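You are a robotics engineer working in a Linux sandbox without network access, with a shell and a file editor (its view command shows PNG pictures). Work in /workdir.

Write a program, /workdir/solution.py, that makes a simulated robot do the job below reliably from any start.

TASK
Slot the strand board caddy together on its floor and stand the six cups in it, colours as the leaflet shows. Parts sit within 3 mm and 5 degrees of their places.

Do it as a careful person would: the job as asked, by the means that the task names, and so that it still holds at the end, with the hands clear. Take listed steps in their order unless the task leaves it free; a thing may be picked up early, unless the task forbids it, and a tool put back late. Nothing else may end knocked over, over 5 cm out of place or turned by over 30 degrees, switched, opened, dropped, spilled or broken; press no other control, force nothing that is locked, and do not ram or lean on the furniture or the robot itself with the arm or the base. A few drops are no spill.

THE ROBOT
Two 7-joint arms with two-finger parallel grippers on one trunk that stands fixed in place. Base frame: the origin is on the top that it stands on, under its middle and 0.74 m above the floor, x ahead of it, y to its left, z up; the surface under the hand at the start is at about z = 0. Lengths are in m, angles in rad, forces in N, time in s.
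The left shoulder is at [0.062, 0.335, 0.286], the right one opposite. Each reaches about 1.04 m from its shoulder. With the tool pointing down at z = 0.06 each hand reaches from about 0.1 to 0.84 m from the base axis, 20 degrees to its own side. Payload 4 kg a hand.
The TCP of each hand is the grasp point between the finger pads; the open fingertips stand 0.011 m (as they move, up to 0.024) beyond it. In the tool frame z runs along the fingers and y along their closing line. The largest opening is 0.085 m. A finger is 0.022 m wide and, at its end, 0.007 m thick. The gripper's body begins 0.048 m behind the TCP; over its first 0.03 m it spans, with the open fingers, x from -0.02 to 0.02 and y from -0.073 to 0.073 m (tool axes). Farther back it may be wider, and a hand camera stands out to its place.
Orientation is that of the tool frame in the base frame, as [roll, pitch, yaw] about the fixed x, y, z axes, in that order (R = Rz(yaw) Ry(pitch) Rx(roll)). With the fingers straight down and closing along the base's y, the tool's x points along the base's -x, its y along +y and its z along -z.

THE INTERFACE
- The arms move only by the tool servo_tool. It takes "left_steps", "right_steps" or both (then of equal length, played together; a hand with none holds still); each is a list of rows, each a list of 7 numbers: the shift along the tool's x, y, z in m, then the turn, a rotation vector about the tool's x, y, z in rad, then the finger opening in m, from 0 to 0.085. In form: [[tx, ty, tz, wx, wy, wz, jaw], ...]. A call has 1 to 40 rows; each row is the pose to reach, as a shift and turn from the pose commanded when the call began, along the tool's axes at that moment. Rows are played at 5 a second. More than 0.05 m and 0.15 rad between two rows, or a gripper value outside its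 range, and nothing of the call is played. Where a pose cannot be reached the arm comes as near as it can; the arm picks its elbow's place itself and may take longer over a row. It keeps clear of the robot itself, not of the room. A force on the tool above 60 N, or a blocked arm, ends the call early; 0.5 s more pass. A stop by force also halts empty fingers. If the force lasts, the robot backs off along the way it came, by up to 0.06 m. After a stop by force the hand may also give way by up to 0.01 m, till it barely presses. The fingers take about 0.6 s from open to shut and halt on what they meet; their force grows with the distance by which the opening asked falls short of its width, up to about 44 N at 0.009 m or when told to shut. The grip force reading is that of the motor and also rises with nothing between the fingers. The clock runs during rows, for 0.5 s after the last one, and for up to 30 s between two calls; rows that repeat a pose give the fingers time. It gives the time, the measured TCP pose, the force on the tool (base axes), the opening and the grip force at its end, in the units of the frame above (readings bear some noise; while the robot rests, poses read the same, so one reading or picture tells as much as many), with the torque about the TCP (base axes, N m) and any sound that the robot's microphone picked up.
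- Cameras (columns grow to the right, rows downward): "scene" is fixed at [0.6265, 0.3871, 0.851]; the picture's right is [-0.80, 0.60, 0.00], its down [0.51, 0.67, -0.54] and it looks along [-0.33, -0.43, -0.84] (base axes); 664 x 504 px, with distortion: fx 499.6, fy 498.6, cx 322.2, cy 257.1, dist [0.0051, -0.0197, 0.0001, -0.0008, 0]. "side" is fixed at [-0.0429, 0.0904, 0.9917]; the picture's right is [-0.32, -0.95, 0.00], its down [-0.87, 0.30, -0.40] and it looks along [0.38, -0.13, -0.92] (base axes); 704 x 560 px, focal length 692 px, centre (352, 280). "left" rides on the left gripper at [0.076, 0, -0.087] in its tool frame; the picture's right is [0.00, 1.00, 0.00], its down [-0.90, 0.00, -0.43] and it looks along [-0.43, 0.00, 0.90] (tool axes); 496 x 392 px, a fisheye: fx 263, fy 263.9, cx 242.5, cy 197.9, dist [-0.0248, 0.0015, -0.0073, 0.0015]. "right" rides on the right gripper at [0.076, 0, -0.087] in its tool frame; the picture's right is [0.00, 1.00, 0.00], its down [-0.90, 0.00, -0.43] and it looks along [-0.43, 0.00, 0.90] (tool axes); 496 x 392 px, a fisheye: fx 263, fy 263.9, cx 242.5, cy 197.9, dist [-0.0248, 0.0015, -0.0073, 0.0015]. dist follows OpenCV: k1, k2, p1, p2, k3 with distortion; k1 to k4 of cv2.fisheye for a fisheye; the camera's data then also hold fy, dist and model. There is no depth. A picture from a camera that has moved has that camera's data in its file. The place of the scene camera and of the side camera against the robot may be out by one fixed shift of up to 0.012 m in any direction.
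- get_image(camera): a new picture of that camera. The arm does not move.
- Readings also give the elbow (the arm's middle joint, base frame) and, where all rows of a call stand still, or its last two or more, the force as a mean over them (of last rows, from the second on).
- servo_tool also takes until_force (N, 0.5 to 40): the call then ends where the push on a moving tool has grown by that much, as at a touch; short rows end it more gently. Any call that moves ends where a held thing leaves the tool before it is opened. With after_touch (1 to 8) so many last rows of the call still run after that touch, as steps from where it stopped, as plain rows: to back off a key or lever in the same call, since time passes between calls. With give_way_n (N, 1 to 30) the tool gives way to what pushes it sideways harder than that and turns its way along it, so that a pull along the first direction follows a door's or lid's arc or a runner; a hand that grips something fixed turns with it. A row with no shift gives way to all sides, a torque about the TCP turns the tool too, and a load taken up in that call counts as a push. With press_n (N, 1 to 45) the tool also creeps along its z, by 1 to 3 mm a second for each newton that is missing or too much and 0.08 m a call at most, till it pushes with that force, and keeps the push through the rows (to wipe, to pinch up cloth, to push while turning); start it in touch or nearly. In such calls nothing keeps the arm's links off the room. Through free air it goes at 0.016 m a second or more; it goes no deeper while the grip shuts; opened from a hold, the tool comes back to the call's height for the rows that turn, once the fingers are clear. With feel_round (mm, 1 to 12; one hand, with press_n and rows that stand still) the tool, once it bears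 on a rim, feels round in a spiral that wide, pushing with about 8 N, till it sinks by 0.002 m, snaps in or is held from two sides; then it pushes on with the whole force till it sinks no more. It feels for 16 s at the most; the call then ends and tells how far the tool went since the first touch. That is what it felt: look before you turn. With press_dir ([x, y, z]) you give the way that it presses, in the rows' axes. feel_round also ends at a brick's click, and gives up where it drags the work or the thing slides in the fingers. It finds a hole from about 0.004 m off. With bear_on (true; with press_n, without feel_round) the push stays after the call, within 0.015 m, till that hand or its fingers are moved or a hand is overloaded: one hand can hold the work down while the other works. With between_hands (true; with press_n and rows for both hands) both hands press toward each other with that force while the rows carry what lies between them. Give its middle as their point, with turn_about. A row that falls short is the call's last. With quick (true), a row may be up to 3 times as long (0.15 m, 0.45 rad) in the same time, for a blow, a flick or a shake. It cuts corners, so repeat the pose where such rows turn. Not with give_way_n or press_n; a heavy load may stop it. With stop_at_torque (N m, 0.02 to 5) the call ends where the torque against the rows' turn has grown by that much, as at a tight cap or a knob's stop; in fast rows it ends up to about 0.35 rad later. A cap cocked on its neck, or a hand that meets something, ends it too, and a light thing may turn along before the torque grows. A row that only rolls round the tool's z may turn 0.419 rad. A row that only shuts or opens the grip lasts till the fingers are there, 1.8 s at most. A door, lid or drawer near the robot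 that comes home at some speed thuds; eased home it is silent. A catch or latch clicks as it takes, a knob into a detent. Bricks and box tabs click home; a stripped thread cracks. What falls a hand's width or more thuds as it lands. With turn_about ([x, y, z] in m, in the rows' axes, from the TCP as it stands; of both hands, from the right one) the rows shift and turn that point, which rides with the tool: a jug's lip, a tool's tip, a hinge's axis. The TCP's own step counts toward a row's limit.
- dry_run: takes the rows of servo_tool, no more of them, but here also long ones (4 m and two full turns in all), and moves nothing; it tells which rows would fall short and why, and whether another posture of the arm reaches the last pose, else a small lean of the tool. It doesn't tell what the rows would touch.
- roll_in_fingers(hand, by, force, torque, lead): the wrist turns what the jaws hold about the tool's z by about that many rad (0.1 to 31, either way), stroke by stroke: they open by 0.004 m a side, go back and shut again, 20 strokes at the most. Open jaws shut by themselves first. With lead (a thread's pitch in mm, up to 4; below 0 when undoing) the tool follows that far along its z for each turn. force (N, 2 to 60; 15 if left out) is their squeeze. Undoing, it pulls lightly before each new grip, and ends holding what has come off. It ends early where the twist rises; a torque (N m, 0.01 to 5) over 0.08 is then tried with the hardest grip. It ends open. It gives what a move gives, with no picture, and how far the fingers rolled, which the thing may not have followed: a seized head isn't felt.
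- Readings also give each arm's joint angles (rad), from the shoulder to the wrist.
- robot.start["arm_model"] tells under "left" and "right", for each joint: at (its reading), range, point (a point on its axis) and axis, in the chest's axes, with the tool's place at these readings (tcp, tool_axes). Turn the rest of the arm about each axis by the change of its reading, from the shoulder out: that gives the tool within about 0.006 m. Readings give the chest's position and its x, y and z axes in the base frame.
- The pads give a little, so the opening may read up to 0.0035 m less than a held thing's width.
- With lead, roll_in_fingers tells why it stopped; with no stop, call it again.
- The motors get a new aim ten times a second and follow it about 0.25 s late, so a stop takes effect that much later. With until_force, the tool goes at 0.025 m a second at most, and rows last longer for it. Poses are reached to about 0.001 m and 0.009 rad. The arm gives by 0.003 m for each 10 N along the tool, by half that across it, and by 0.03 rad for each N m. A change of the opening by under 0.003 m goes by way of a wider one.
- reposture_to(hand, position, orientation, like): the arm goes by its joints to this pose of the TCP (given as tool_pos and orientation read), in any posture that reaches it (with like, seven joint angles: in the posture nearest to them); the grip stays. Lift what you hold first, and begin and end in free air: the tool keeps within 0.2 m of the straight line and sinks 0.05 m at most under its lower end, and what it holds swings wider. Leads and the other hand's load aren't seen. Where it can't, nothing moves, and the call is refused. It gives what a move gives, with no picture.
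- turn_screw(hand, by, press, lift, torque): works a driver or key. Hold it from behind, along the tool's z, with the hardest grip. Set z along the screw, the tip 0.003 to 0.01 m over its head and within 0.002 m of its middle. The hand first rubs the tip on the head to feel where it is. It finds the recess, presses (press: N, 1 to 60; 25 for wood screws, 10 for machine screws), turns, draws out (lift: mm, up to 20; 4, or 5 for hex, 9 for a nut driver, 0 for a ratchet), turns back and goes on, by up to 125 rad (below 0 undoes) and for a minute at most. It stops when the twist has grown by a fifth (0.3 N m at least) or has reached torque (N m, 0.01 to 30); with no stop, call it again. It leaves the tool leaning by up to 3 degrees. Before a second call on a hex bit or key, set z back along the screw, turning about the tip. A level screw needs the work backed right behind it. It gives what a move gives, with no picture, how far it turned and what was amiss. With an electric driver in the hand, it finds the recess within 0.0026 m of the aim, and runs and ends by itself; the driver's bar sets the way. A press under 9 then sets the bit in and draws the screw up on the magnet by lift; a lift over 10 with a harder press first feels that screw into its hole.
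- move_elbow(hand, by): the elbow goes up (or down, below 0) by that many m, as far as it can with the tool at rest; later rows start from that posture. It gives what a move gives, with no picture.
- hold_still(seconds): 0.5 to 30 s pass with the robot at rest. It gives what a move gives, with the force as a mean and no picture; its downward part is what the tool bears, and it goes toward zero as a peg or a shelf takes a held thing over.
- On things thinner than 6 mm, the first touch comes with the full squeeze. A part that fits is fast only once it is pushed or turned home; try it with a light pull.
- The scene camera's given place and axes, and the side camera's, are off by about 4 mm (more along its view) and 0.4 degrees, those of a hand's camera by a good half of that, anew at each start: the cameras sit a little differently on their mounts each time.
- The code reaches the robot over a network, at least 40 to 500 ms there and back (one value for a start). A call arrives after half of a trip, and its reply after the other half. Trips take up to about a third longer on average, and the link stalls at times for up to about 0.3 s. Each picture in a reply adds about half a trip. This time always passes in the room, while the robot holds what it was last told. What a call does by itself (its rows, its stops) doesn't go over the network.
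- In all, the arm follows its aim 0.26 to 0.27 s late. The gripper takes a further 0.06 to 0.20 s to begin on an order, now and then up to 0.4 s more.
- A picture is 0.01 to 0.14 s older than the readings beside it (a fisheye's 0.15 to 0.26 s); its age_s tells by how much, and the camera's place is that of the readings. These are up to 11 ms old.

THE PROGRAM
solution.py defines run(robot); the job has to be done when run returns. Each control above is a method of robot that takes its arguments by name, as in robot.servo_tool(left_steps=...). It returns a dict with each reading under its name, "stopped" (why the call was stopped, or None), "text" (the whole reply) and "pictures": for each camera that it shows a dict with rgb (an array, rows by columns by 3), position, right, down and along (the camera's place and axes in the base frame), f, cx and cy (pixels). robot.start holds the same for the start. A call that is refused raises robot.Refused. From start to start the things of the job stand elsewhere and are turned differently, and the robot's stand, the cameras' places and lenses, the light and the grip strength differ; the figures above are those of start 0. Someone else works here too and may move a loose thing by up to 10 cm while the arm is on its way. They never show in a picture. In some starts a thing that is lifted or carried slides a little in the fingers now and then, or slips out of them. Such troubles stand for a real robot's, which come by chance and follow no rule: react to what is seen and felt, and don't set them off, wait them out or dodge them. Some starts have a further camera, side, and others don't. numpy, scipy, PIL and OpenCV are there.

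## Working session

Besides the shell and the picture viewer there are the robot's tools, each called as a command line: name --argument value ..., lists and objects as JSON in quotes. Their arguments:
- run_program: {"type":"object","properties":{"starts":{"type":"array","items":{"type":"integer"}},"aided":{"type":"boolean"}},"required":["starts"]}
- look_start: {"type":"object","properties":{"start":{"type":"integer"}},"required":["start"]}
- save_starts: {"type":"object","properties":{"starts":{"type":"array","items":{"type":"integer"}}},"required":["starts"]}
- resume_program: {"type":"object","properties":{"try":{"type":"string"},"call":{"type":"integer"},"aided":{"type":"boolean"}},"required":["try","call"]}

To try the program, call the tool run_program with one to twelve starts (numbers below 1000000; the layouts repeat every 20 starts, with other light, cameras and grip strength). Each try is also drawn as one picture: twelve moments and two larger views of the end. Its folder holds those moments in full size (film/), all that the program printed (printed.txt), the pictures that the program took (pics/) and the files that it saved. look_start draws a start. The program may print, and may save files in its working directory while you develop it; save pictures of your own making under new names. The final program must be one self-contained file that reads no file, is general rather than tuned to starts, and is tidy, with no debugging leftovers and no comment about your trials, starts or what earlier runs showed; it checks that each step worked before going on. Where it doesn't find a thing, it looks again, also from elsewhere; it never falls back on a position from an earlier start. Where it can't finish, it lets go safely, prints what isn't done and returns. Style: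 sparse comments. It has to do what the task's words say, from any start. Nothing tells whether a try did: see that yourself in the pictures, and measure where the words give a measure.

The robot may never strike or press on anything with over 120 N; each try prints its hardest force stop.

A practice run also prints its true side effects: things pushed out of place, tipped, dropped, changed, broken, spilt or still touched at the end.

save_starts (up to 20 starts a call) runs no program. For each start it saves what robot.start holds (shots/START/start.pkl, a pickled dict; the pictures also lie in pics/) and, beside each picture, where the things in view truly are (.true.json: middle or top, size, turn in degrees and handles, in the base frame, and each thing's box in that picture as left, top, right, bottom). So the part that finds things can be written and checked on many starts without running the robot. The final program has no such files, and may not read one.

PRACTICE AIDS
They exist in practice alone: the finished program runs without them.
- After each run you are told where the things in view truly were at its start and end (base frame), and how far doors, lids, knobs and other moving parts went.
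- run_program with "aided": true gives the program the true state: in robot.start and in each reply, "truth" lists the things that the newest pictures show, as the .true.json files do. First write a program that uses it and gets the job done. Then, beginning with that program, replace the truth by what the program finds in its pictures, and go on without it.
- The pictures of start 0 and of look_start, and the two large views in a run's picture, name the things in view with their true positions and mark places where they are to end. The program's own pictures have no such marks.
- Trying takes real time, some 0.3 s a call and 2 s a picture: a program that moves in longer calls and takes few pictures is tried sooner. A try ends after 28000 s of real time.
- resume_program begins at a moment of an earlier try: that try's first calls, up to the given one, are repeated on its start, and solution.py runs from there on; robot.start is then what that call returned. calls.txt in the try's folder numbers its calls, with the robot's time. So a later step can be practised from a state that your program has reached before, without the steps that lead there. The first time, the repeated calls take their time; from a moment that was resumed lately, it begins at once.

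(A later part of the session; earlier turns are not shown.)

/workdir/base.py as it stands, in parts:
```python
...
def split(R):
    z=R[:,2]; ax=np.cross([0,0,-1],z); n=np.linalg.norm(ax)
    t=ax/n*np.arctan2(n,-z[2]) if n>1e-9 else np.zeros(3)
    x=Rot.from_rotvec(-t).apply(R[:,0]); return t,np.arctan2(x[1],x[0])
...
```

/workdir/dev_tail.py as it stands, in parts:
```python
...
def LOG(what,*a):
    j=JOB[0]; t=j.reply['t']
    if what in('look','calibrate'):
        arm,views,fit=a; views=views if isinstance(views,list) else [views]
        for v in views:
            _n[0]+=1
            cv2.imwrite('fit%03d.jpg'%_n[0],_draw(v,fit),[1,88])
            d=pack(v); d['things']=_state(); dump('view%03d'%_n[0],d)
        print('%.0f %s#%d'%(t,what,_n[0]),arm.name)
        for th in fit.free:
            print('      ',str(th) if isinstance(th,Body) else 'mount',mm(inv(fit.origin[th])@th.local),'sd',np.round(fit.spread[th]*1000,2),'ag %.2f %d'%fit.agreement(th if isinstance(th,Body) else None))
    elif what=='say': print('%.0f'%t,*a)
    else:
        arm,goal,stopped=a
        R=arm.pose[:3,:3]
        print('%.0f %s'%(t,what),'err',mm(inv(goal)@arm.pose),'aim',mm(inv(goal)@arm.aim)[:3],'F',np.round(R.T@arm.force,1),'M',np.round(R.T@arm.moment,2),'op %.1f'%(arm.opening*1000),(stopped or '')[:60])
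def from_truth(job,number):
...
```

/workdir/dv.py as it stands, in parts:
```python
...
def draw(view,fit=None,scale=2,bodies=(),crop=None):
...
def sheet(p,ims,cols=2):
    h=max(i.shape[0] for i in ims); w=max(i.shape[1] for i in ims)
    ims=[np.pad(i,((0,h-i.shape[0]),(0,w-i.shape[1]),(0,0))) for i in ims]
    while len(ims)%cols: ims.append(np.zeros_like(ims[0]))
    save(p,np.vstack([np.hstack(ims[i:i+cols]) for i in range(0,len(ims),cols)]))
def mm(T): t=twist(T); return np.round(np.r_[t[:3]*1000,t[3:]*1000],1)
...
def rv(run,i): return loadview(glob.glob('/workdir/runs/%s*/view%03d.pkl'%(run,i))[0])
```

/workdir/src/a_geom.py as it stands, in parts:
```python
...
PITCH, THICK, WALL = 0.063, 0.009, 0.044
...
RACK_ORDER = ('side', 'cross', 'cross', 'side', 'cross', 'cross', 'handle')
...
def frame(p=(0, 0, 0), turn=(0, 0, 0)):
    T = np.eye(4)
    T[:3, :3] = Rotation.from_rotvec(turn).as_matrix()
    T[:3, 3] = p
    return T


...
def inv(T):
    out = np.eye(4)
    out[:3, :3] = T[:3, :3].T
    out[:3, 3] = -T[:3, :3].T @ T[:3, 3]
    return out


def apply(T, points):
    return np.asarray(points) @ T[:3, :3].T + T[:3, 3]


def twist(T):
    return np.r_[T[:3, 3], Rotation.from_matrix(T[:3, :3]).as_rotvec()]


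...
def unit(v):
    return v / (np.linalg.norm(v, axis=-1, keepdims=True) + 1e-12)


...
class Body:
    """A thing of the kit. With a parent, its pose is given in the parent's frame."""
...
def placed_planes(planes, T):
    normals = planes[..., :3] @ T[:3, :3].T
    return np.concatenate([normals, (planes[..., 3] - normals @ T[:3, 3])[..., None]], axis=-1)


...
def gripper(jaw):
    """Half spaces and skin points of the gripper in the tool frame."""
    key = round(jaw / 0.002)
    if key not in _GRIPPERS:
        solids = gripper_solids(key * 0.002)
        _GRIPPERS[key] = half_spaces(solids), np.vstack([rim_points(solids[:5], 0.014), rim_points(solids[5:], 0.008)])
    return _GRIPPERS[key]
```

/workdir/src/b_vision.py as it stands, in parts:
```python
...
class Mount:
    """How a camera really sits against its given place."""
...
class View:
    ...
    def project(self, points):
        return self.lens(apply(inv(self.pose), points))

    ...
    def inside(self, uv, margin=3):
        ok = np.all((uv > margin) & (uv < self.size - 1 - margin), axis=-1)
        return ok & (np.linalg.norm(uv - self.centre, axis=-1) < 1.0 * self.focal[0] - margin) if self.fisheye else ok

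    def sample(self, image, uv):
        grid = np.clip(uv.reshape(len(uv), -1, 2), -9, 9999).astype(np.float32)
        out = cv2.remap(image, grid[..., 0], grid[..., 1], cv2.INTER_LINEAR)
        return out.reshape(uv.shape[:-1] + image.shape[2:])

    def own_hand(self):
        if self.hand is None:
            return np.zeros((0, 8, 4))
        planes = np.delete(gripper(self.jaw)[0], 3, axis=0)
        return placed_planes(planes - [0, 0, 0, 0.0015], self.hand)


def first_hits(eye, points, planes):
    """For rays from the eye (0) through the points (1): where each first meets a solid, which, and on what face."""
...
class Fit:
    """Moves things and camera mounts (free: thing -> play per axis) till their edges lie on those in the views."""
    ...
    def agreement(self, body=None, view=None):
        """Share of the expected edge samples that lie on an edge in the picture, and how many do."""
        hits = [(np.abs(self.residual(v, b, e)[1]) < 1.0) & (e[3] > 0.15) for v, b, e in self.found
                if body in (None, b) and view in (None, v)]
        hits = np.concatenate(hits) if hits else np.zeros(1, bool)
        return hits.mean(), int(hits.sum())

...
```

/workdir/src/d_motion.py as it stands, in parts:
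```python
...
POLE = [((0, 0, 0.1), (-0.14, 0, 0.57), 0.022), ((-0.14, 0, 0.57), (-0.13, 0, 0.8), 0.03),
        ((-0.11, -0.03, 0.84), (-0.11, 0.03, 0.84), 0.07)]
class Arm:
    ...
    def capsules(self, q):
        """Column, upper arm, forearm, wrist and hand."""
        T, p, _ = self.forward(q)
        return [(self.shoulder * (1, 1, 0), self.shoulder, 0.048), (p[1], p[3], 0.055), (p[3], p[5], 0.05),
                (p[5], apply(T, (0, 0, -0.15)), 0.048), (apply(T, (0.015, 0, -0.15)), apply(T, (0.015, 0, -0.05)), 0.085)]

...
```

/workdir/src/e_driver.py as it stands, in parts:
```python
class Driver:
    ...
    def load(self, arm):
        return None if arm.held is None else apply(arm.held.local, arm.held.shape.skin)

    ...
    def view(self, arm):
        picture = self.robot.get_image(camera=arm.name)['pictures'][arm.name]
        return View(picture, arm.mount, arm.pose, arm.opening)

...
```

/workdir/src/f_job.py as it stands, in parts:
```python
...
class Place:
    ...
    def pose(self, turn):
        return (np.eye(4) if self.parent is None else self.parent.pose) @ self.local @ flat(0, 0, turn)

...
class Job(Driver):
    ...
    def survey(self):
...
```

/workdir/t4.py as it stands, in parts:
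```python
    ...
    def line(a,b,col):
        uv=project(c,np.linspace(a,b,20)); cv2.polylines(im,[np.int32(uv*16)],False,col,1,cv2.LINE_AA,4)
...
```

```bash
cd /workdir; cat runs/011_start8/printed.txt | sed -e 's/ \+/ /g' | grep -v floor | awk '/above/{printf "%s | ", $0; next}{print}' | sed -e 's/ F \[[^]]*\] M \[[^]]*\] op ... *|/ |/' | cut -c1-190
```

```text
204 start [ 0.1 -2.7 -62. 3.6 -2. -11. ] F [-0.3 0.2 0.1] M [-0. -0.02 0.04] op 9.2 
211 above (0, 0, 0) [ 0. -0.1 -25.1 1.6 5. 3. ] | 213 touch [ -1. 0.1 -20.8 -0.4 3. 3. ] F [ 0.1 0.7 -1. ] M [-0.03 0.05 0.02] op 9.2 stopped in r
220 above (0, 1, 0) [ -0.2 0.8 -24.7 1.6 3. -1.1] | 222 touch [ -1. 1.3 -20.8 1.6 2. -3.1] F [ 0.4 -1.4 -0.6] M [ 0.03 -0.02 0.04] op 8.8 stopped in r
230 above (0, 1.5, 0) [ -0. 1.4 -25.5 1.6 3. -0.3] | 232 touch [ 0.1 2.2 -20.8 1.6 2. -0.3] F [ 0.3 -0.9 -0.1] M [0. 0.03 0.06] op 8.8 stopped in r
243 above (0, 2.2, 0) [ 0.1 2.7 -25.3 1.6 2. 3.7] | 245 touch [ 0.4 2.7 -20.7 1.6 2. 3.7] F [ 0.8 -0.7 -0.9] M [-0.01 0. -0. ] op 8.8 stopped in r
256 above (0, 3.5, 0) [ -0.8 3.6 -24.1 1.6 1. 3.1] | 258 touch [ -0.8 3.5 -21. 0.6 1. 3.1] F [ 0.2 -0.3 0.1] M [ 0.02 -0. -0.01] op 8.8 stopped in r
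266 above (0, -1, 0) [ -0.2 -0.9 -25.2 1.6 2. -3.9] | 268 touch [ 0.4 -1. -20.8 0.4 2. -3.9] F [-0.6 -0.1 -0.1] M [ 0.02 -0.01 0.01] op 8.8 stopped in r
273 above (0, -1.5, 0) [ 0.1 -1.2 -24.8 0.4 3. -0.6] | 275 touch [ -0.9 -1.8 -20.7 1.6 2. -2.6] F [-0.1 -0.5 -0.5] M [-0.01 0.02 -0.01] op 8.8 stopped in r
286 above (0, -2.2, 0) [ 0. -2.6 -26. 0.4 2. 2.8] | 288 touch [ 0.5 -2.9 -20.8 0.4 2. 2.8] F [ 0.1 0.5 -0.9] M [-0. -0.04 0.03] op 8.8 stopped in r
298 above (0, -3.5, 0) [ -0.3 -3.4 -25.2 0.4 2. 2.1] | 300 touch [ -0.8 -4.6 -20.8 0.4 2. 0.1] F [-0.8 0.6 0.1] M [-0.01 -0.02 -0.01] op 8.8 stopped in r
305 above (0, 0, 0) [ 0.2 0. -25.1 -0.4 2. 3.9] | 308 touch [ 0.3 -0.2 -20.8 -0.4 2. 3.9] F [ 0.1 1. -0.2] M [0.01 0.05 0. ] op 8.8 stopped in r
318 above (1, 0, 0) [ 0.5 0.5 -24.6 1.6 2. 3.7] | 321 touch [ 0.5 -0.4 -20.8 -0.4 2. 3.7] F [-0.7 -0.9 -0.5] M [-0.03 -0.01 -0.01] op 8.8 stopped in r
327 above (1.5, 0, 0) [ 1.6 0. -24.6 -0.6 2. -4.5] | 330 touch [ 2.8 0.2 -19.6 -0.6 3. -4.5] F [-0.3 0.3 -0.1] M [-0.04 0.07 0.05] op 8.8 stopped in r
340 above (2.2, 0, 0) [ 2.6 -0.1 -25.4 -0.6 1. 3.9] | 342 touch [ 2.1 0.5 -14.8 -0.6 1. 3.9] F [ 0.8 -0. 1. ] M [-0.02 0.01 -0.01] op 8.8 
350 above (3.5, 0, 0) [ 3.5 -0.2 -25. 0.4 2. -2.7] | 353 touch [ 3.6 0.3 -14.9 0.4 2. -4.7] F [0. 0.2 0.7] M [-0.04 -0.01 -0.01] op 8.8 
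359 above (0, 0, 0) [ -0.1 -0.1 -25.5 0.4 2. -2.8] | 361 touch [ -0. 0.1 -20.7 0.4 2. -2.8] F [-1.1 0.2 -0. ] M [ 0.01 -0.02 0. ] op 8.8 stopped in r
368 above (-1, 0, 0) [ -1.3 -0.3 -25. 0.4 2. -1.8] | 370 touch [ -0.5 -0.3 -20.8 0.4 2. -3.8] F [ 0. 0.2 -1.1] M [-0. -0.01 0.01] op 8.8 stopped in r
375 above (-1.5, 0, 0) [ -1.2 -0. -25.6 0.4 2. -3.3] | 377 touch [ -1.5 -0.5 -20.7 0.4 2. -1.3] F [0.6 1.8 0.1] M [0. 0.02 0.06] op 8.8 stopped in r
385 above (-2.2, 0, 0) [ -2.5 -0.2 -25.2 0.4 2. -2.1] | 387 touch [ -2.8 -0.2 -20.8 0.4 2. -2.1] F [-0.2 0.7 0.3] M [0. 0. 0.] op 8.8 stopped in r
396 above (-3.5, 0, 0) [ -3.8 -0.3 -25. 0.4 2. 0.8] | 398 touch [ -2.7 -0.2 -20.9 0.4 2. -1.2] F [-0. -0.2 0.8] M [-0.01 0.03 0.01] op 8.8 stopped in r
409 above (0, 0, 0) [ 0.4 0.1 -24.8 0.4 1. -0.9] | 411 touch [ 0.5 -0.2 -20.8 0.4 1. -0.9] F [-0.4 0.1 -0.7] M [-0.02 0.01 -0.02] op 8.8 stopped in r
```

```bash
cd /workdir
cat t13.py; grep -E 'snap#|==|look#' runs/009_start8/log.txt | awk '/==/{printf "\n%s %s %s: ", $3,$4,$5; next} /snap/{printf "%s(%s) ",$1,$2; next} {printf "%s ",$2}' | sed -e 's/snap#//g; s/look#//g'
```

```text
from dv import *
ims=[]
for run,ids in (('009_start7',(7,8,9,10,15)),('009_start15',(7,8,9,10))):
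    for i in ids:
        v=rv(run,i); im=draw(v,None,3,crop=(205,0,275,392)); ims.append(np.clip(255*(im/255.)**0.7,0,255))
sheet('v/a.png',ims,9)

left side board: 5 6 7(shut) 8(lifted) 9 10(seated) 11 
right side board: 16 17 18(shut) 19(lifted) 20 21 22(seated) 23 
right cross board: 24 25 26(shut) 27(lifted) 28 29 30(seated) 31 
right cross board: 32 33 34(shut) 35(lifted) 36 37 38 39 40 41 42 43 44(seated) 45 
left handle board: 46 47 48(shut) 49(lifted) 50 51 52 53(seated) 54 
left cross board: 55 56 57(shut) 58(lifted) 59 60 61 62 63(seated) 64 
left cross board: 65 66 67(shut) 68(lifted) 69 70 71 72 73(seated) 74 
left handle board: 75 76 77(shut) 78(lifted) 79 80(seated) 81 
left yellow cup: 82 83 84(shut) 85(lifted) 86 87(seated) 88 
left yellow cup: 89 90 91(shut) 92(lifted) 93 94(seated) 95 
left blue cup: 96 97 98(shut) 99(lifted) 100 101(seated) 102 
right red cup: 103 104 105(shut) 106(lifted) 107 108(seated) 109 
right red cup: 110 111 112(shut) 113(lifted) 114 115(seated) 116 
right blue cup: 117 118 119(shut) 120(lifted) 121 122(seated) 123 
```

```bash
cd /workdir; cat > t13.py <<'EOF'
from dv import *
ims=[]
for i in (26,27,28,29,34,36,40,57,59,67,69,77,78,79):
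    v=rv('009_start8',i); im=draw(v,None,2.5,crop=(218,0,268,392)); ims.append(im)
sheet('v/a.png',ims,14)
EOF
python3 t13.py
```

```text
(no output)
```

View /workdir/v/a.png

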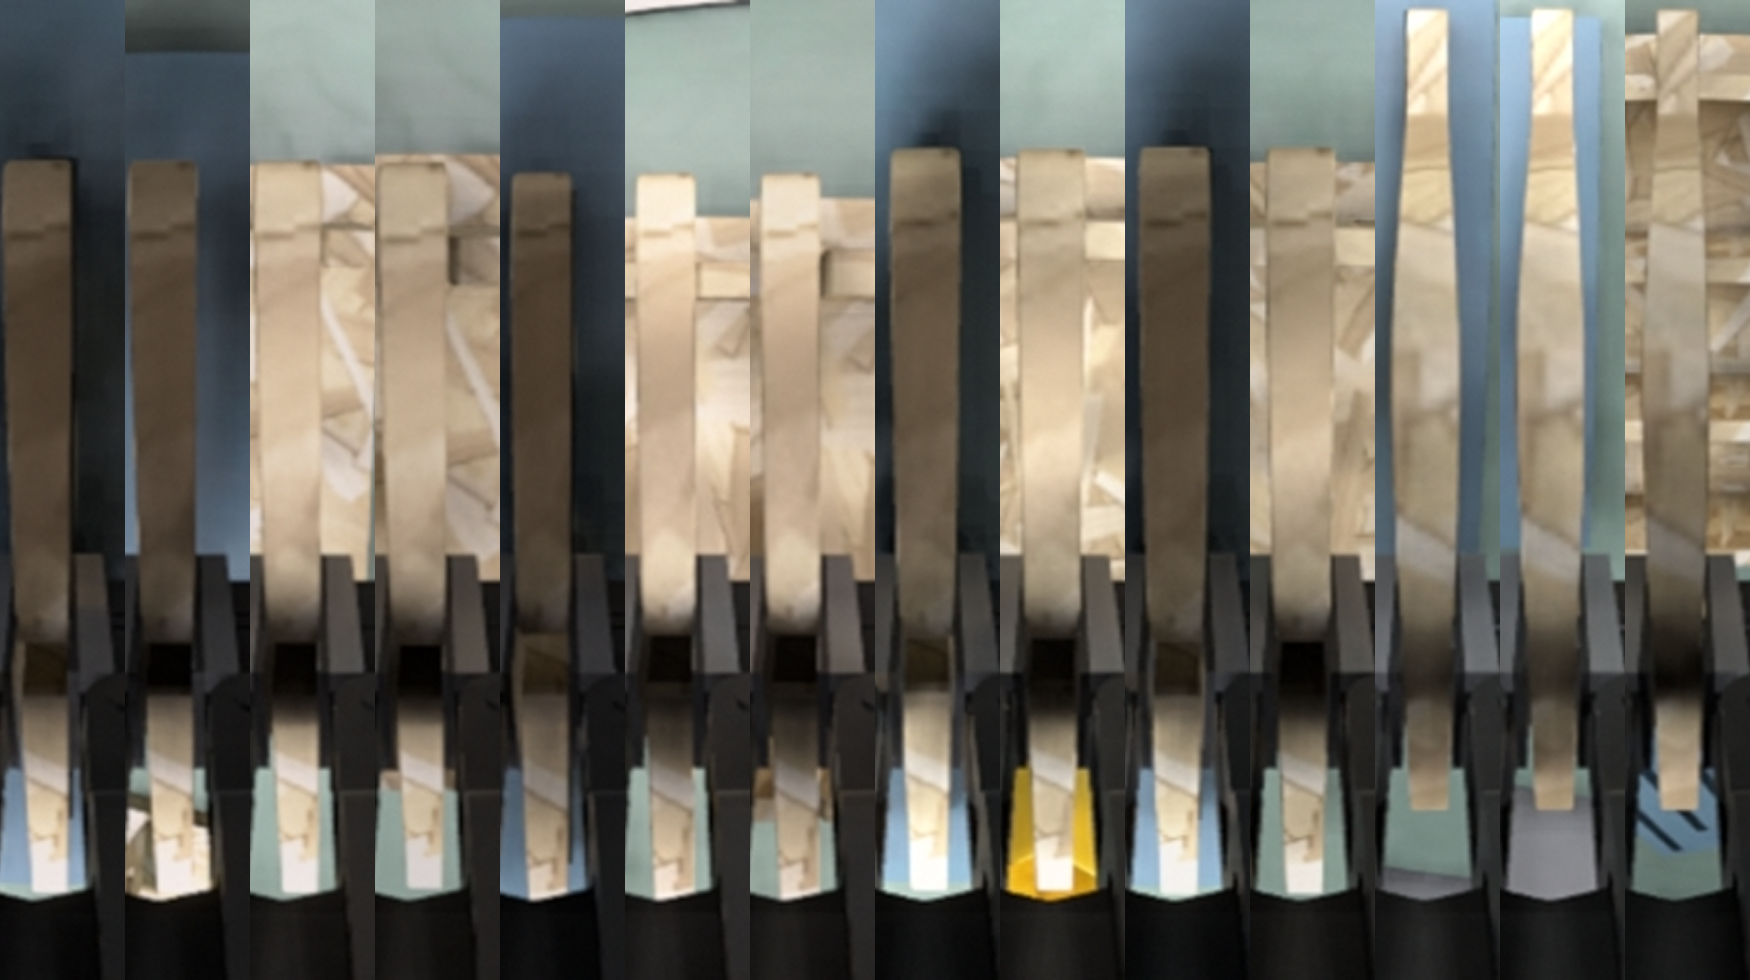

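```bash
cd /workdir; cat > src/b_z_grain.py <<'EOF'


class Grain:
    """The marks along a held board's top edge; how they shift in the hand's picture tells how it has slid."""

    def __init__(self, view, body):
        self.first, self.eye = body.local, (inv(view.hand) @ view.pose)[:3, 3]
        self.angles = np.arange(-1.12, 0.33, 1 / view.focal[1])
        rays = np.c_[np.sin(self.angles), 0 * self.angles, np.cos(self.angles)]
        eye = self.eye * (1, 0, 1) + (0, body.local[1, 3], 0)
        span = first_hits(eye, eye + rays, placed_planes(body.shape.planes, body.local))[0]
        hidden = first_hits(eye, eye + rays, gripper(THICK)[0][:2])[0] < span
        on_board = np.isfinite(span) & ~hidden
        self.used = np.flatnonzero(np.convolve(on_board, np.ones(7), 'same') > 6.5)
        span = np.interp(self.angles, self.angles[on_board], span[on_board])
        points = eye + span[:, None] * rays
        self.points = points[self.used]
        self.pixels = view.project(apply(view.hand, points[:, None] + np.outer(np.linspace(-0.003, 0.003, 9), (0, 1, 0))))
        self.marks = self.read(view)[self.used]

    def read(self, view):
        level = np.log(view.sample(view.rgb, self.pixels).mean(axis=2) + 12)
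        slope = np.gradient(cv2.GaussianBlur(level, (0, 0), 0.9), axis=0)
        slope -= cv2.GaussianBlur(slope, (0, 0), 5)
        return slope / np.sqrt(cv2.GaussianBlur(slope ** 2, (0, 0), 7) + 0.004 ** 2)

    def slid(self, view, last):
        """The board's pose in the hand now, and how well its marks match."""
        now = self.read(view)
        table = np.pad(self.marks @ now.T, ((0, 0), (1, 2))) / np.sqrt((self.marks ** 2).sum() * (now[self.used] ** 2).sum())
        x, z, rows = self.points[:, 0], self.points[:, 2], np.arange(len(self.points))
        best = before = twist(last @ inv(self.first))[[0, 2, 4]]
        for steps, counts in (((0.0006, 0.0012, 0.014), (10, 13, 12)), ((0.0002, 0.0003, 0.004), (5, 6, 6)),
                              ((0.00007, 0.0001, 0.0013), (4, 5, 4))):
            grid = np.stack(np.meshgrid(*(s * np.arange(-n, n + 1) for s, n in zip(steps, counts))), axis=-1).reshape(-1, 3) + best
            dx, dz, pitch = grid.T[..., None].astype(np.float32)
            cos, sin = np.cos(pitch), np.sin(pitch)
            angle = np.arctan2(cos * x + sin * z + dx - self.eye[0], cos * z - sin * x + dz - self.eye[2])
            at = np.clip((angle - self.angles[0]) / (self.angles[1] - self.angles[0]) + 1, 0, len(now) + 1)
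            low = at.astype(int)
            match = (table[rows, low] * (low + 1 - at) + table[rows, low + 1] * (at - low)).sum(axis=1)
            pick = np.argmax(match - 0.012 * np.linalg.norm((grid - before) / (0.002, 0.005, 0.03), axis=1))
            best = grid[pick]
        return frame((best[0], 0, best[1]), (0, best[2], 0)) @ self.first, match[pick]
EOF
cat > t14.py <<'EOF'
from dv import *
sets=[('009_start8',a,b) for a,b in [(7,10),(18,22),(26,30),(34,44),(48,53),(57,63),(67,73),(77,80)]]+[('009_start7',7,17),('009_start15',7,17)]
for run,a,b in sets:
    v=rv(run,a); k,c,T=min([t for t in v.things if t[0] in RACK_ORDER],key=lambda t:np.linalg.norm(t[2][:2,3]-v.hand[:2,3]))
    class A: pose=v.hand
    body=Body(k,inv(v.hand)@T,A); l0=body.local
    scene=[Body(kk,TT,colour=cc) for kk,cc,TT in v.things if TT is not T]
    f=Fit([v],[body],scene+[body],{body:np.array([0.003,0.0005,0.002,0.005,0.02,0.005])},(0.003,0.0015,0.0008))
    print(run,k,a,'fit',mm(body.local@inv(l0)),'sd',np.round(f.spread[body]*1000,1),'ag %.2f %d'%f.agreement())
    g=Grain(v,body); last=body.local; out=[]
    for i in range(a+1,b+1):
        try: w=rv(run,i)
        except IndexError: break
        t=time.time(); last,m=g.slid(w,last); out.append('%s %.2f'%(mm(last@inv(body.local))[[0,2,4]],m))
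    print('    ',' '.join(out).replace('  ',' ').replace('  ',' '),'%.1fs'%(time.time()-t))
EOF
python3 t14.py 2>&1 | cut -c1-330
```

```text
009_start8 side 7 fit [ -0.4  -0.1  -0.7  -1.2 -19.6   0.1] sd [ 0.5  0.2  0.5  3.5 12.   1.3] ag 1.00 68
     [-0. 0. 0.] 0.95 [-0. 0. 0.] 0.80 [-0. 0. 0.] 0.81 0.4s
009_start8 side 18 fit [-0.8 -0.3 -2.4 -1.4 -1.5 -0.9] sd [0.4 0.2 0.3 3.5 9.1 1.6] ag 1.00 72
     [-0. 0. 0.] 0.86 [-0. 0. 0.] 0.68 [-0.2 -0.1 6.6] 0.68 [-0.2 -0.1 6.6] 0.66 0.4s
009_start8 cross 26 fit [-0.8 -0.2  0.1 -0.6  3.7 -1.1] sd [ 0.7  0.2  1.7  4.6 17.6  2.5] ag 1.00 47
     [-0. 0. 0.] 0.86 [-0. 0. 0.] 0.75 [-0.6 0.1 12.7] 0.78 [-0.2 -0.2 6.7] 0.60 0.3s
009_start8 cross 34 fit [-1.7 -0.  -0.2  0.2  2.9 -2. ] sd [ 0.6  0.2  1.8  4.6 18.1  2.3] ag 1.00 48
     [ 0. -0. 0.] 0.67 [ 0. 0.8 -4.6] 0.49 [ 0. 0.8 -4.6] 0.51 [ 0. 0.8 -4.6] 0.51 [ 0. 0.8 -4.6] 0.52 [ 0. 0.8 -4.6] 0.51 [ 0. 0.7 -3.3] 0.50 [ 0. 0.7 -2. ] 0.49 [ 0. 0.7 -2. ] 0.51 [ 0. -0. -0.1] 0.73 0.3s
009_start8 handle 48 fit [ 2.1  0.5  0.3  4.1 -7.4 -4.3] sd [ 1.5  0.2  1.4  1.7 14.6  1.8] ag 0.96 108
     [0. 0. 0.] 0.95 [0. 0. 0.] 0.93 [0. 0. 0.] 0.93 [0. 0. 0.] 0.94 [0. 0. 0.] 0.93 0.4s
009_start8 cross 57 fit [ 0.6  0.4 -0.2  1.5  3.8 -0.7] sd [ 0.6  0.2  1.7  4.6 17.1  2.1] ag 0.98 47
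     [0. 0. 0.] 0.80 [0. 0. 0.] 0.63 [0. 0. 0.] 0.67 [0. 0. 0.] 0.70 [0. 0. 0.] 0.69 [0. 0. 0.] 0.56 0.3s
009_start8 cross 67 fit [ 0.4  0.1 -0.4  0.4  1.5 -0.8] sd [ 0.6  0.2  1.7  4.6 17.5  2.3] ag 1.00 46
     [0. 0. 0.] 0.83 [0. 0. 0.] 0.74 [0. 0. 0.] 0.81 [ 0.3 0.3 -18. ] 0.79 [ 0. 0.1 -2.8] 0.80 [ 0. 0. -0.2] 0.78 0.3s
009_start8 handle 77 fit [ 1.2 -0.  -0.5  2.4 -6.8 -2.9] sd [ 1.6  0.3  1.4  1.8 15.1  2.1] ag 0.96 103
     [0. 0. 0.] 0.95 [0. 0. 0.] 0.87 [0. 0. 0.] 0.88 0.4s
009_start7 side 7 fit [  1.1   0.1  -0.6   0.5 -16.4  -2.9] sd [ 0.6  0.2  0.6  3.7 11.4  1.5] ag 0.95 62
     [-0. -0. 0.] 0.86 [-0.1 6.7 6. ] 0.60 [-0.1 6.8 6. ] 0.63 [-0.1 6.8 6. ] 0.62 [-0.1 6.8 6. ] 0.63 [-0.1 6.8 6. ] 0.61 [-0.1 6.7 6. ] 0.64 [-0.1 6.7 6. ] 0.64 [-0.1 6.7 6. ] 0.64 [-0.1 6.7 6. ] 0.64 1.2s
009_start15 side 7 fit [  0.6   0.1   0.2   1.5 -15.1   3. ] sd [ 0.5  0.2  0.5  3.5 13.2  1.4] ag 0.96 69
     [0. 0. 0.] 0.91 [0. 6.6 0. ] 0.72 [ 0.5 11.9 -4.8] 0.59 [ 0.5 11.4 -7.5] 0.56 [ 0.5 11.3 -7.5] 0.57 [ 0.5 11.1 -7.4] 0.61 [ 0.4 11.6 -7.4] 0.57 [ 0.5 11.5 -4.7] 0.58 [ 0.5 11. -7.4] 0.57 [ 0.5 11. -7.4] 0.59 0.4s
```

```bash
cd /workdir
cat > t15.py <<'EOF'
import json,glob,pickle,numpy as np
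for s in range(20):
    seen={}
    for f in glob.glob('shots/%d/pics/*.true.json'%s):
        for t in json.load(open(f))['things']: seen[(t['name'],tuple(t['centre']))]=t
    T=list(seen.values()); d=pickle.load(open('shots/%d/start.pkl'%s,'rb'))
    lf=[(t['name'][:6],*np.round(t['centre'][:2],2).tolist(),round(t['yaw'])) for t in T if 'leaflet' in t['name']]
    oth=[t for t in T if not any(k in t['name'] for k in('caddy','cross','handle b','parts cup','holder','leaflet'))]
    cups=[t['centre'] for t in T if 'parts cup' in t['name']]
    print(s,lf,len(oth),'ymax %.2f top %.3f'%(max([t['centre'][1] for t in oth]+[-9]),max([t['centre'][2]+t['size'][2]/2 for t in oth]+[0])),'cups',len(cups),'ymin',np.round(min(cups,key=lambda c:c[1])[:2],2),'scene',np.round(d['pictures']['scene']['position'],2),'side' in d['pictures'])
print({(t['name'],tuple(t['size'])) for s in range(20) for f in glob.glob('shots/%d/pics/*.true.json'%s) for t in json.load(open(f))['things'] if 'leaflet' in t['name']}.__len__())
EOF
python3 t15.py | cut -c1-200
cat > t16.py <<'EOF'
from dv import *
ims=[]
S=pickle.load(open('runs/009_start15/survey.pkl','rb')); st=pickle.load(open('shots/15/start.pkl','rb'))
for d in S: ims.append(d['pic']['rgb'])
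for n in('scene','side'):
    if n in st['pictures']: ims.append(cv2.resize(st['pictures'][n]['rgb'],(496,392),interpolation=cv2.INTER_AREA))
sheet('v/a.png',ims,4)
EOF
python3 t16.py
```

```text
0 [] 2 ymax -0.47 top 0.022 cups 6 ymin [ 0.3 -0.4] scene [0.63 0.39 0.85] True
1 [('caddy ', 0.61, -0.07, -91)] 0 ymax -9.00 top 0.000 cups 6 ymin [ 0.44 -0.41] scene [ 0.23 -0.78  0.73] True
2 [('caddy ', 0.6, -0.09, -92)] 0 ymax -9.00 top 0.000 cups 6 ymin [ 0.4  -0.52] scene [ 0.29 -1.18  0.85] True
3 [] 2 ymax -0.61 top 0.022 cups 6 ymin [ 0.38 -0.54] scene [-0.14  0.3   0.8 ] True
4 [('caddy ', 0.67, -0.19, -91)] 0 ymax -9.00 top 0.000 cups 6 ymin [ 0.29 -0.53] scene [-0.35 -0.96  0.83] True
5 [('caddy ', 0.62, -0.0, -82)] 0 ymax -9.00 top 0.000 cups 6 ymin [ 0.43 -0.33] scene [ 0.25 -0.73  0.64] True
6 [('caddy ', 0.56, -0.11, -90)] 1 ymax -0.56 top 0.022 cups 6 ymin [ 0.27 -0.5 ] scene [ 0.21 -0.91  0.6 ] True
7 [('caddy ', 0.68, -0.19, -89)] 0 ymax -9.00 top 0.000 cups 6 ymin [ 0.38 -0.52] scene [-0.03  0.25  0.92] True
8 [('caddy ', 0.64, 0.08, -87)] 0 ymax -9.00 top 0.000 cups 6 ymin [ 0.4  -0.33] scene [ 0.3  -0.65  0.75] True
9 [('caddy ', 0.57, 0.02, -92)] 0 ymax -9.00 top 0.000 cups 6 ymin [ 0.44 -0.39] scene [-0.85 -1.33  1.46] True
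10 [('caddy ', 0.67, -0.04, -89)] 0 ymax -9.00 top 0.000 cups 6 ymin [ 0.53 -0.47] scene [-0.1   0.33  0.88] True
11 [('caddy ', 0.66, 0.04, -87)] 0 ymax -9.00 top 0.000 cups 6 ymin [ 0.37 -0.32] scene [ 0.35 -1.02  0.84] True
12 [('caddy ', 0.57, -0.12, -92)] 1 ymax -0.56 top 0.022 cups 6 ymin [ 0.38 -0.55] scene [ 0.27 -0.94  0.72] True
13 [('caddy ', 0.67, -0.08, -88)] 0 ymax -9.00 top 0.000 cups 6 ymin [ 0.52 -0.37] scene [ 0.29 -0.77  0.68] True
14 [] 2 ymax -0.12 top 0.022 cups 6 ymin [ 0.56 -0.03] scene [-0.13 -0.36  0.65] True
15 [('caddy ', 0.66, -0.12, -92)] 0 ymax -9.00 top 0.000 cups 6 ymin [ 0.38 -0.4 ] scene [ 0.44 -0.72  0.66] True
16 [('caddy ', 0.56, -0.03, -88)] 0 ymax -9.00 top 0.000 cups 6 ymin [ 0.41 -0.5 ] scene [-0.65 -1.69  1.48] True
17 [('caddy ', 0.67, 0.07, -91)] 0 ymax -9.00 top 0.000 cups 6 ymin [ 0.51 -0.36] scene [ 0.48 -1.37  1.05] True
18 [] 1 ymax -0.61 top 0.022 cups 6 ymin [ 0.33 -0.51] scene [0.66 0.22 0.81] True
19 [('caddy ', 0.57, -0.09, -93)] 1 ymax -0.56 top 0.022 cups 6 ymin [ 0.4  -0.55] scene [-0.56 -0.85  1.52] True
1
```

View /workdir/v/a.png

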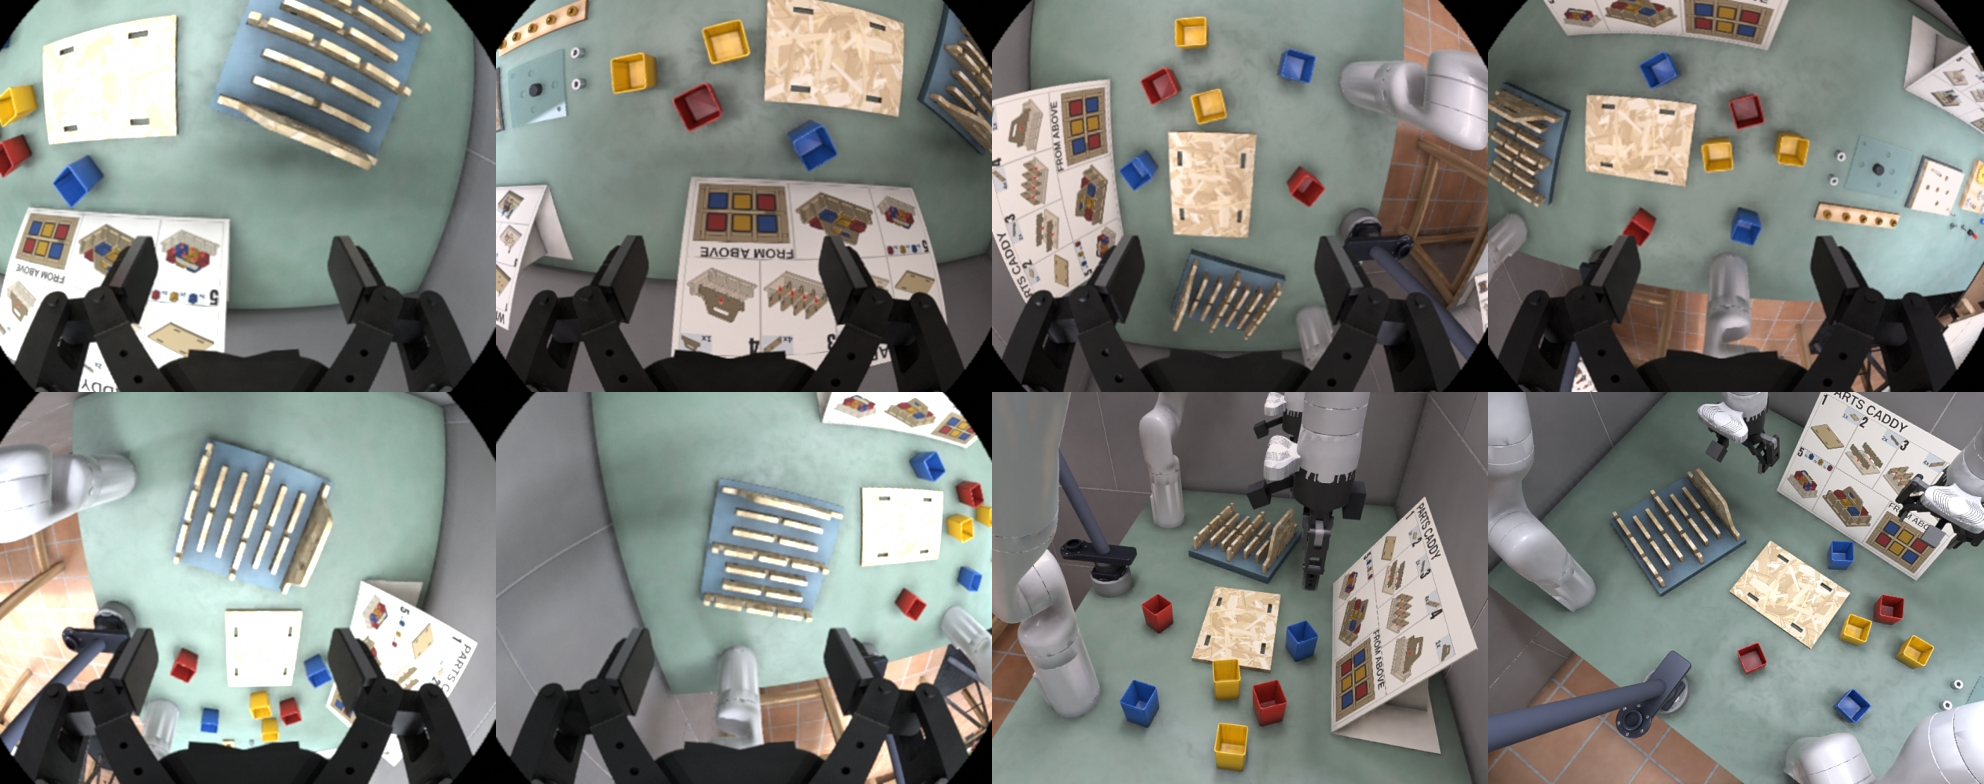

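```bash
cd /workdir; cat >> dv.py <<'EOF'
exec(open('/workdir/dev_tail.py').read().split('def from_truth')[1].split('def which_start')[0].join(['def from_truth','']))
def truth(n):
    class J: things=[]
    j=J(); j.things=[]; from_truth(j,n); return j
def start_views(n):
    st=pickle.load(open('/workdir/shots/%d/start.pkl'%n,'rb')); arms=[Arm(k,st) for k in('left','right')]
    vs=[View(st['pictures'][a.name],a.mount,a.pose) for a in arms]+[View(st['pictures'][k],Mount()) for k in st['pictures'] if k not in('left','right')]
    return st,arms,vs
EOF
cat > t17.py <<'EOF'
from dv import *
W=900; canvas=np.full((2,W,W,3),255,np.uint8)
COL={'floor':(255,160,0),'wood':(120,70,20),'rack':(0,170,200),'red':(255,0,0),'yellow':(220,220,0),'blue':(0,0,255),'paper':(200,0,200),'table':(0,160,0)}
rng=np.random.default_rng(0); tabs=[]
for n in range(20):
    j=truth(n); st,arms,vs=start_views(n)
    planes=np.concatenate([placed_planes(b.shape.planes,b.pose) for b in j.things]); lab=np.concatenate([['floor' if b.kind=='floor' else b.colour]*len(b.shape.planes) for b in j.things])
    caps=[c for a in arms for c in a.capsules(a.joints)]+POLE
    for v in vs:
        P=np.c_[rng.uniform(0.05,0.65,9000),rng.uniform(-0.45,0.42,9000),np.zeros(9000)]; uv=v.project(P); ok=v.inside(uv); P,uv=P[ok],uv[ok]; eye=v.pose[:3,3]
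        L=[]
        for d in ((0,0,0),(.012,0,0),(-.012,0,0),(0,.012,0),(0,-.012,0)):
            t,w,_=first_hits(eye,P+d,planes); l=np.where(np.isfinite(t),lab[w],'table'); l[np.isfinite(first_hits(eye,P+d,v.own_hand())[0])]='x'; L.append(l)
        l=np.where(np.all(np.array(L)==L[0],axis=0),L[0],'x')
        for a,b,r in caps:
            for c in np.linspace(a,b,10):
                if np.linalg.norm(c-eye)>0.2: l[np.linalg.norm(np.cross(c-eye,unit(P-eye)),axis=1)<r+0.03]='x'
        rgb=v.sample(cv2.GaussianBlur(v.rgb,(0,0),1),uv); lg=np.log(rgb+8); ab=np.c_[lg[:,0]-lg[:,1],lg[:,2]-lg[:,1]]
        if (l=='table').sum()<50: continue
        t0=np.median(ab[l=='table'],axis=0); g0=np.median(lg[l=='table',1]); tabs.append((*t0,np.exp(g0)))
        ab-=t0
        for k,c in COL.items():
            for q,g in list(zip(ab[l==k],lg[l==k,1]-g0))[:40]:
                cv2.circle(canvas[0],(int(W*.35+q[0]*280),int(W*.55-q[1]*280)),1,c,-1)
                cv2.circle(canvas[1],(int(W*.35+q[0]*700),int(W*.55-q[1]*700)),1,c,-1)
for i,(s,step) in enumerate(((280,0.5),(700,0.1))):
    for k in np.arange(-2,2.01,step):
        cv2.line(canvas[i],(int(W*.35+k*s),0),(int(W*.35+k*s),W),(0,0,0) if abs(k)<1e-6 else (200,200,200),1); cv2.line(canvas[i],(0,int(W*.55-k*s)),(W,int(W*.55-k*s)),(0,0,0) if abs(k)<1e-6 else (200,200,200),1)
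sheet('v/a.png',list(canvas),2); print(np.percentile(tabs,[0,5,50,95,100],axis=0).round(2))
EOF
python3 t17.py
```

```text
[[ -0.19  -0.14 105.27]
 [ -0.17  -0.13 119.88]
 [ -0.12  -0.09 152.62]
 [ -0.08  -0.03 193.94]
 [ -0.06   0.03 207.88]]
```

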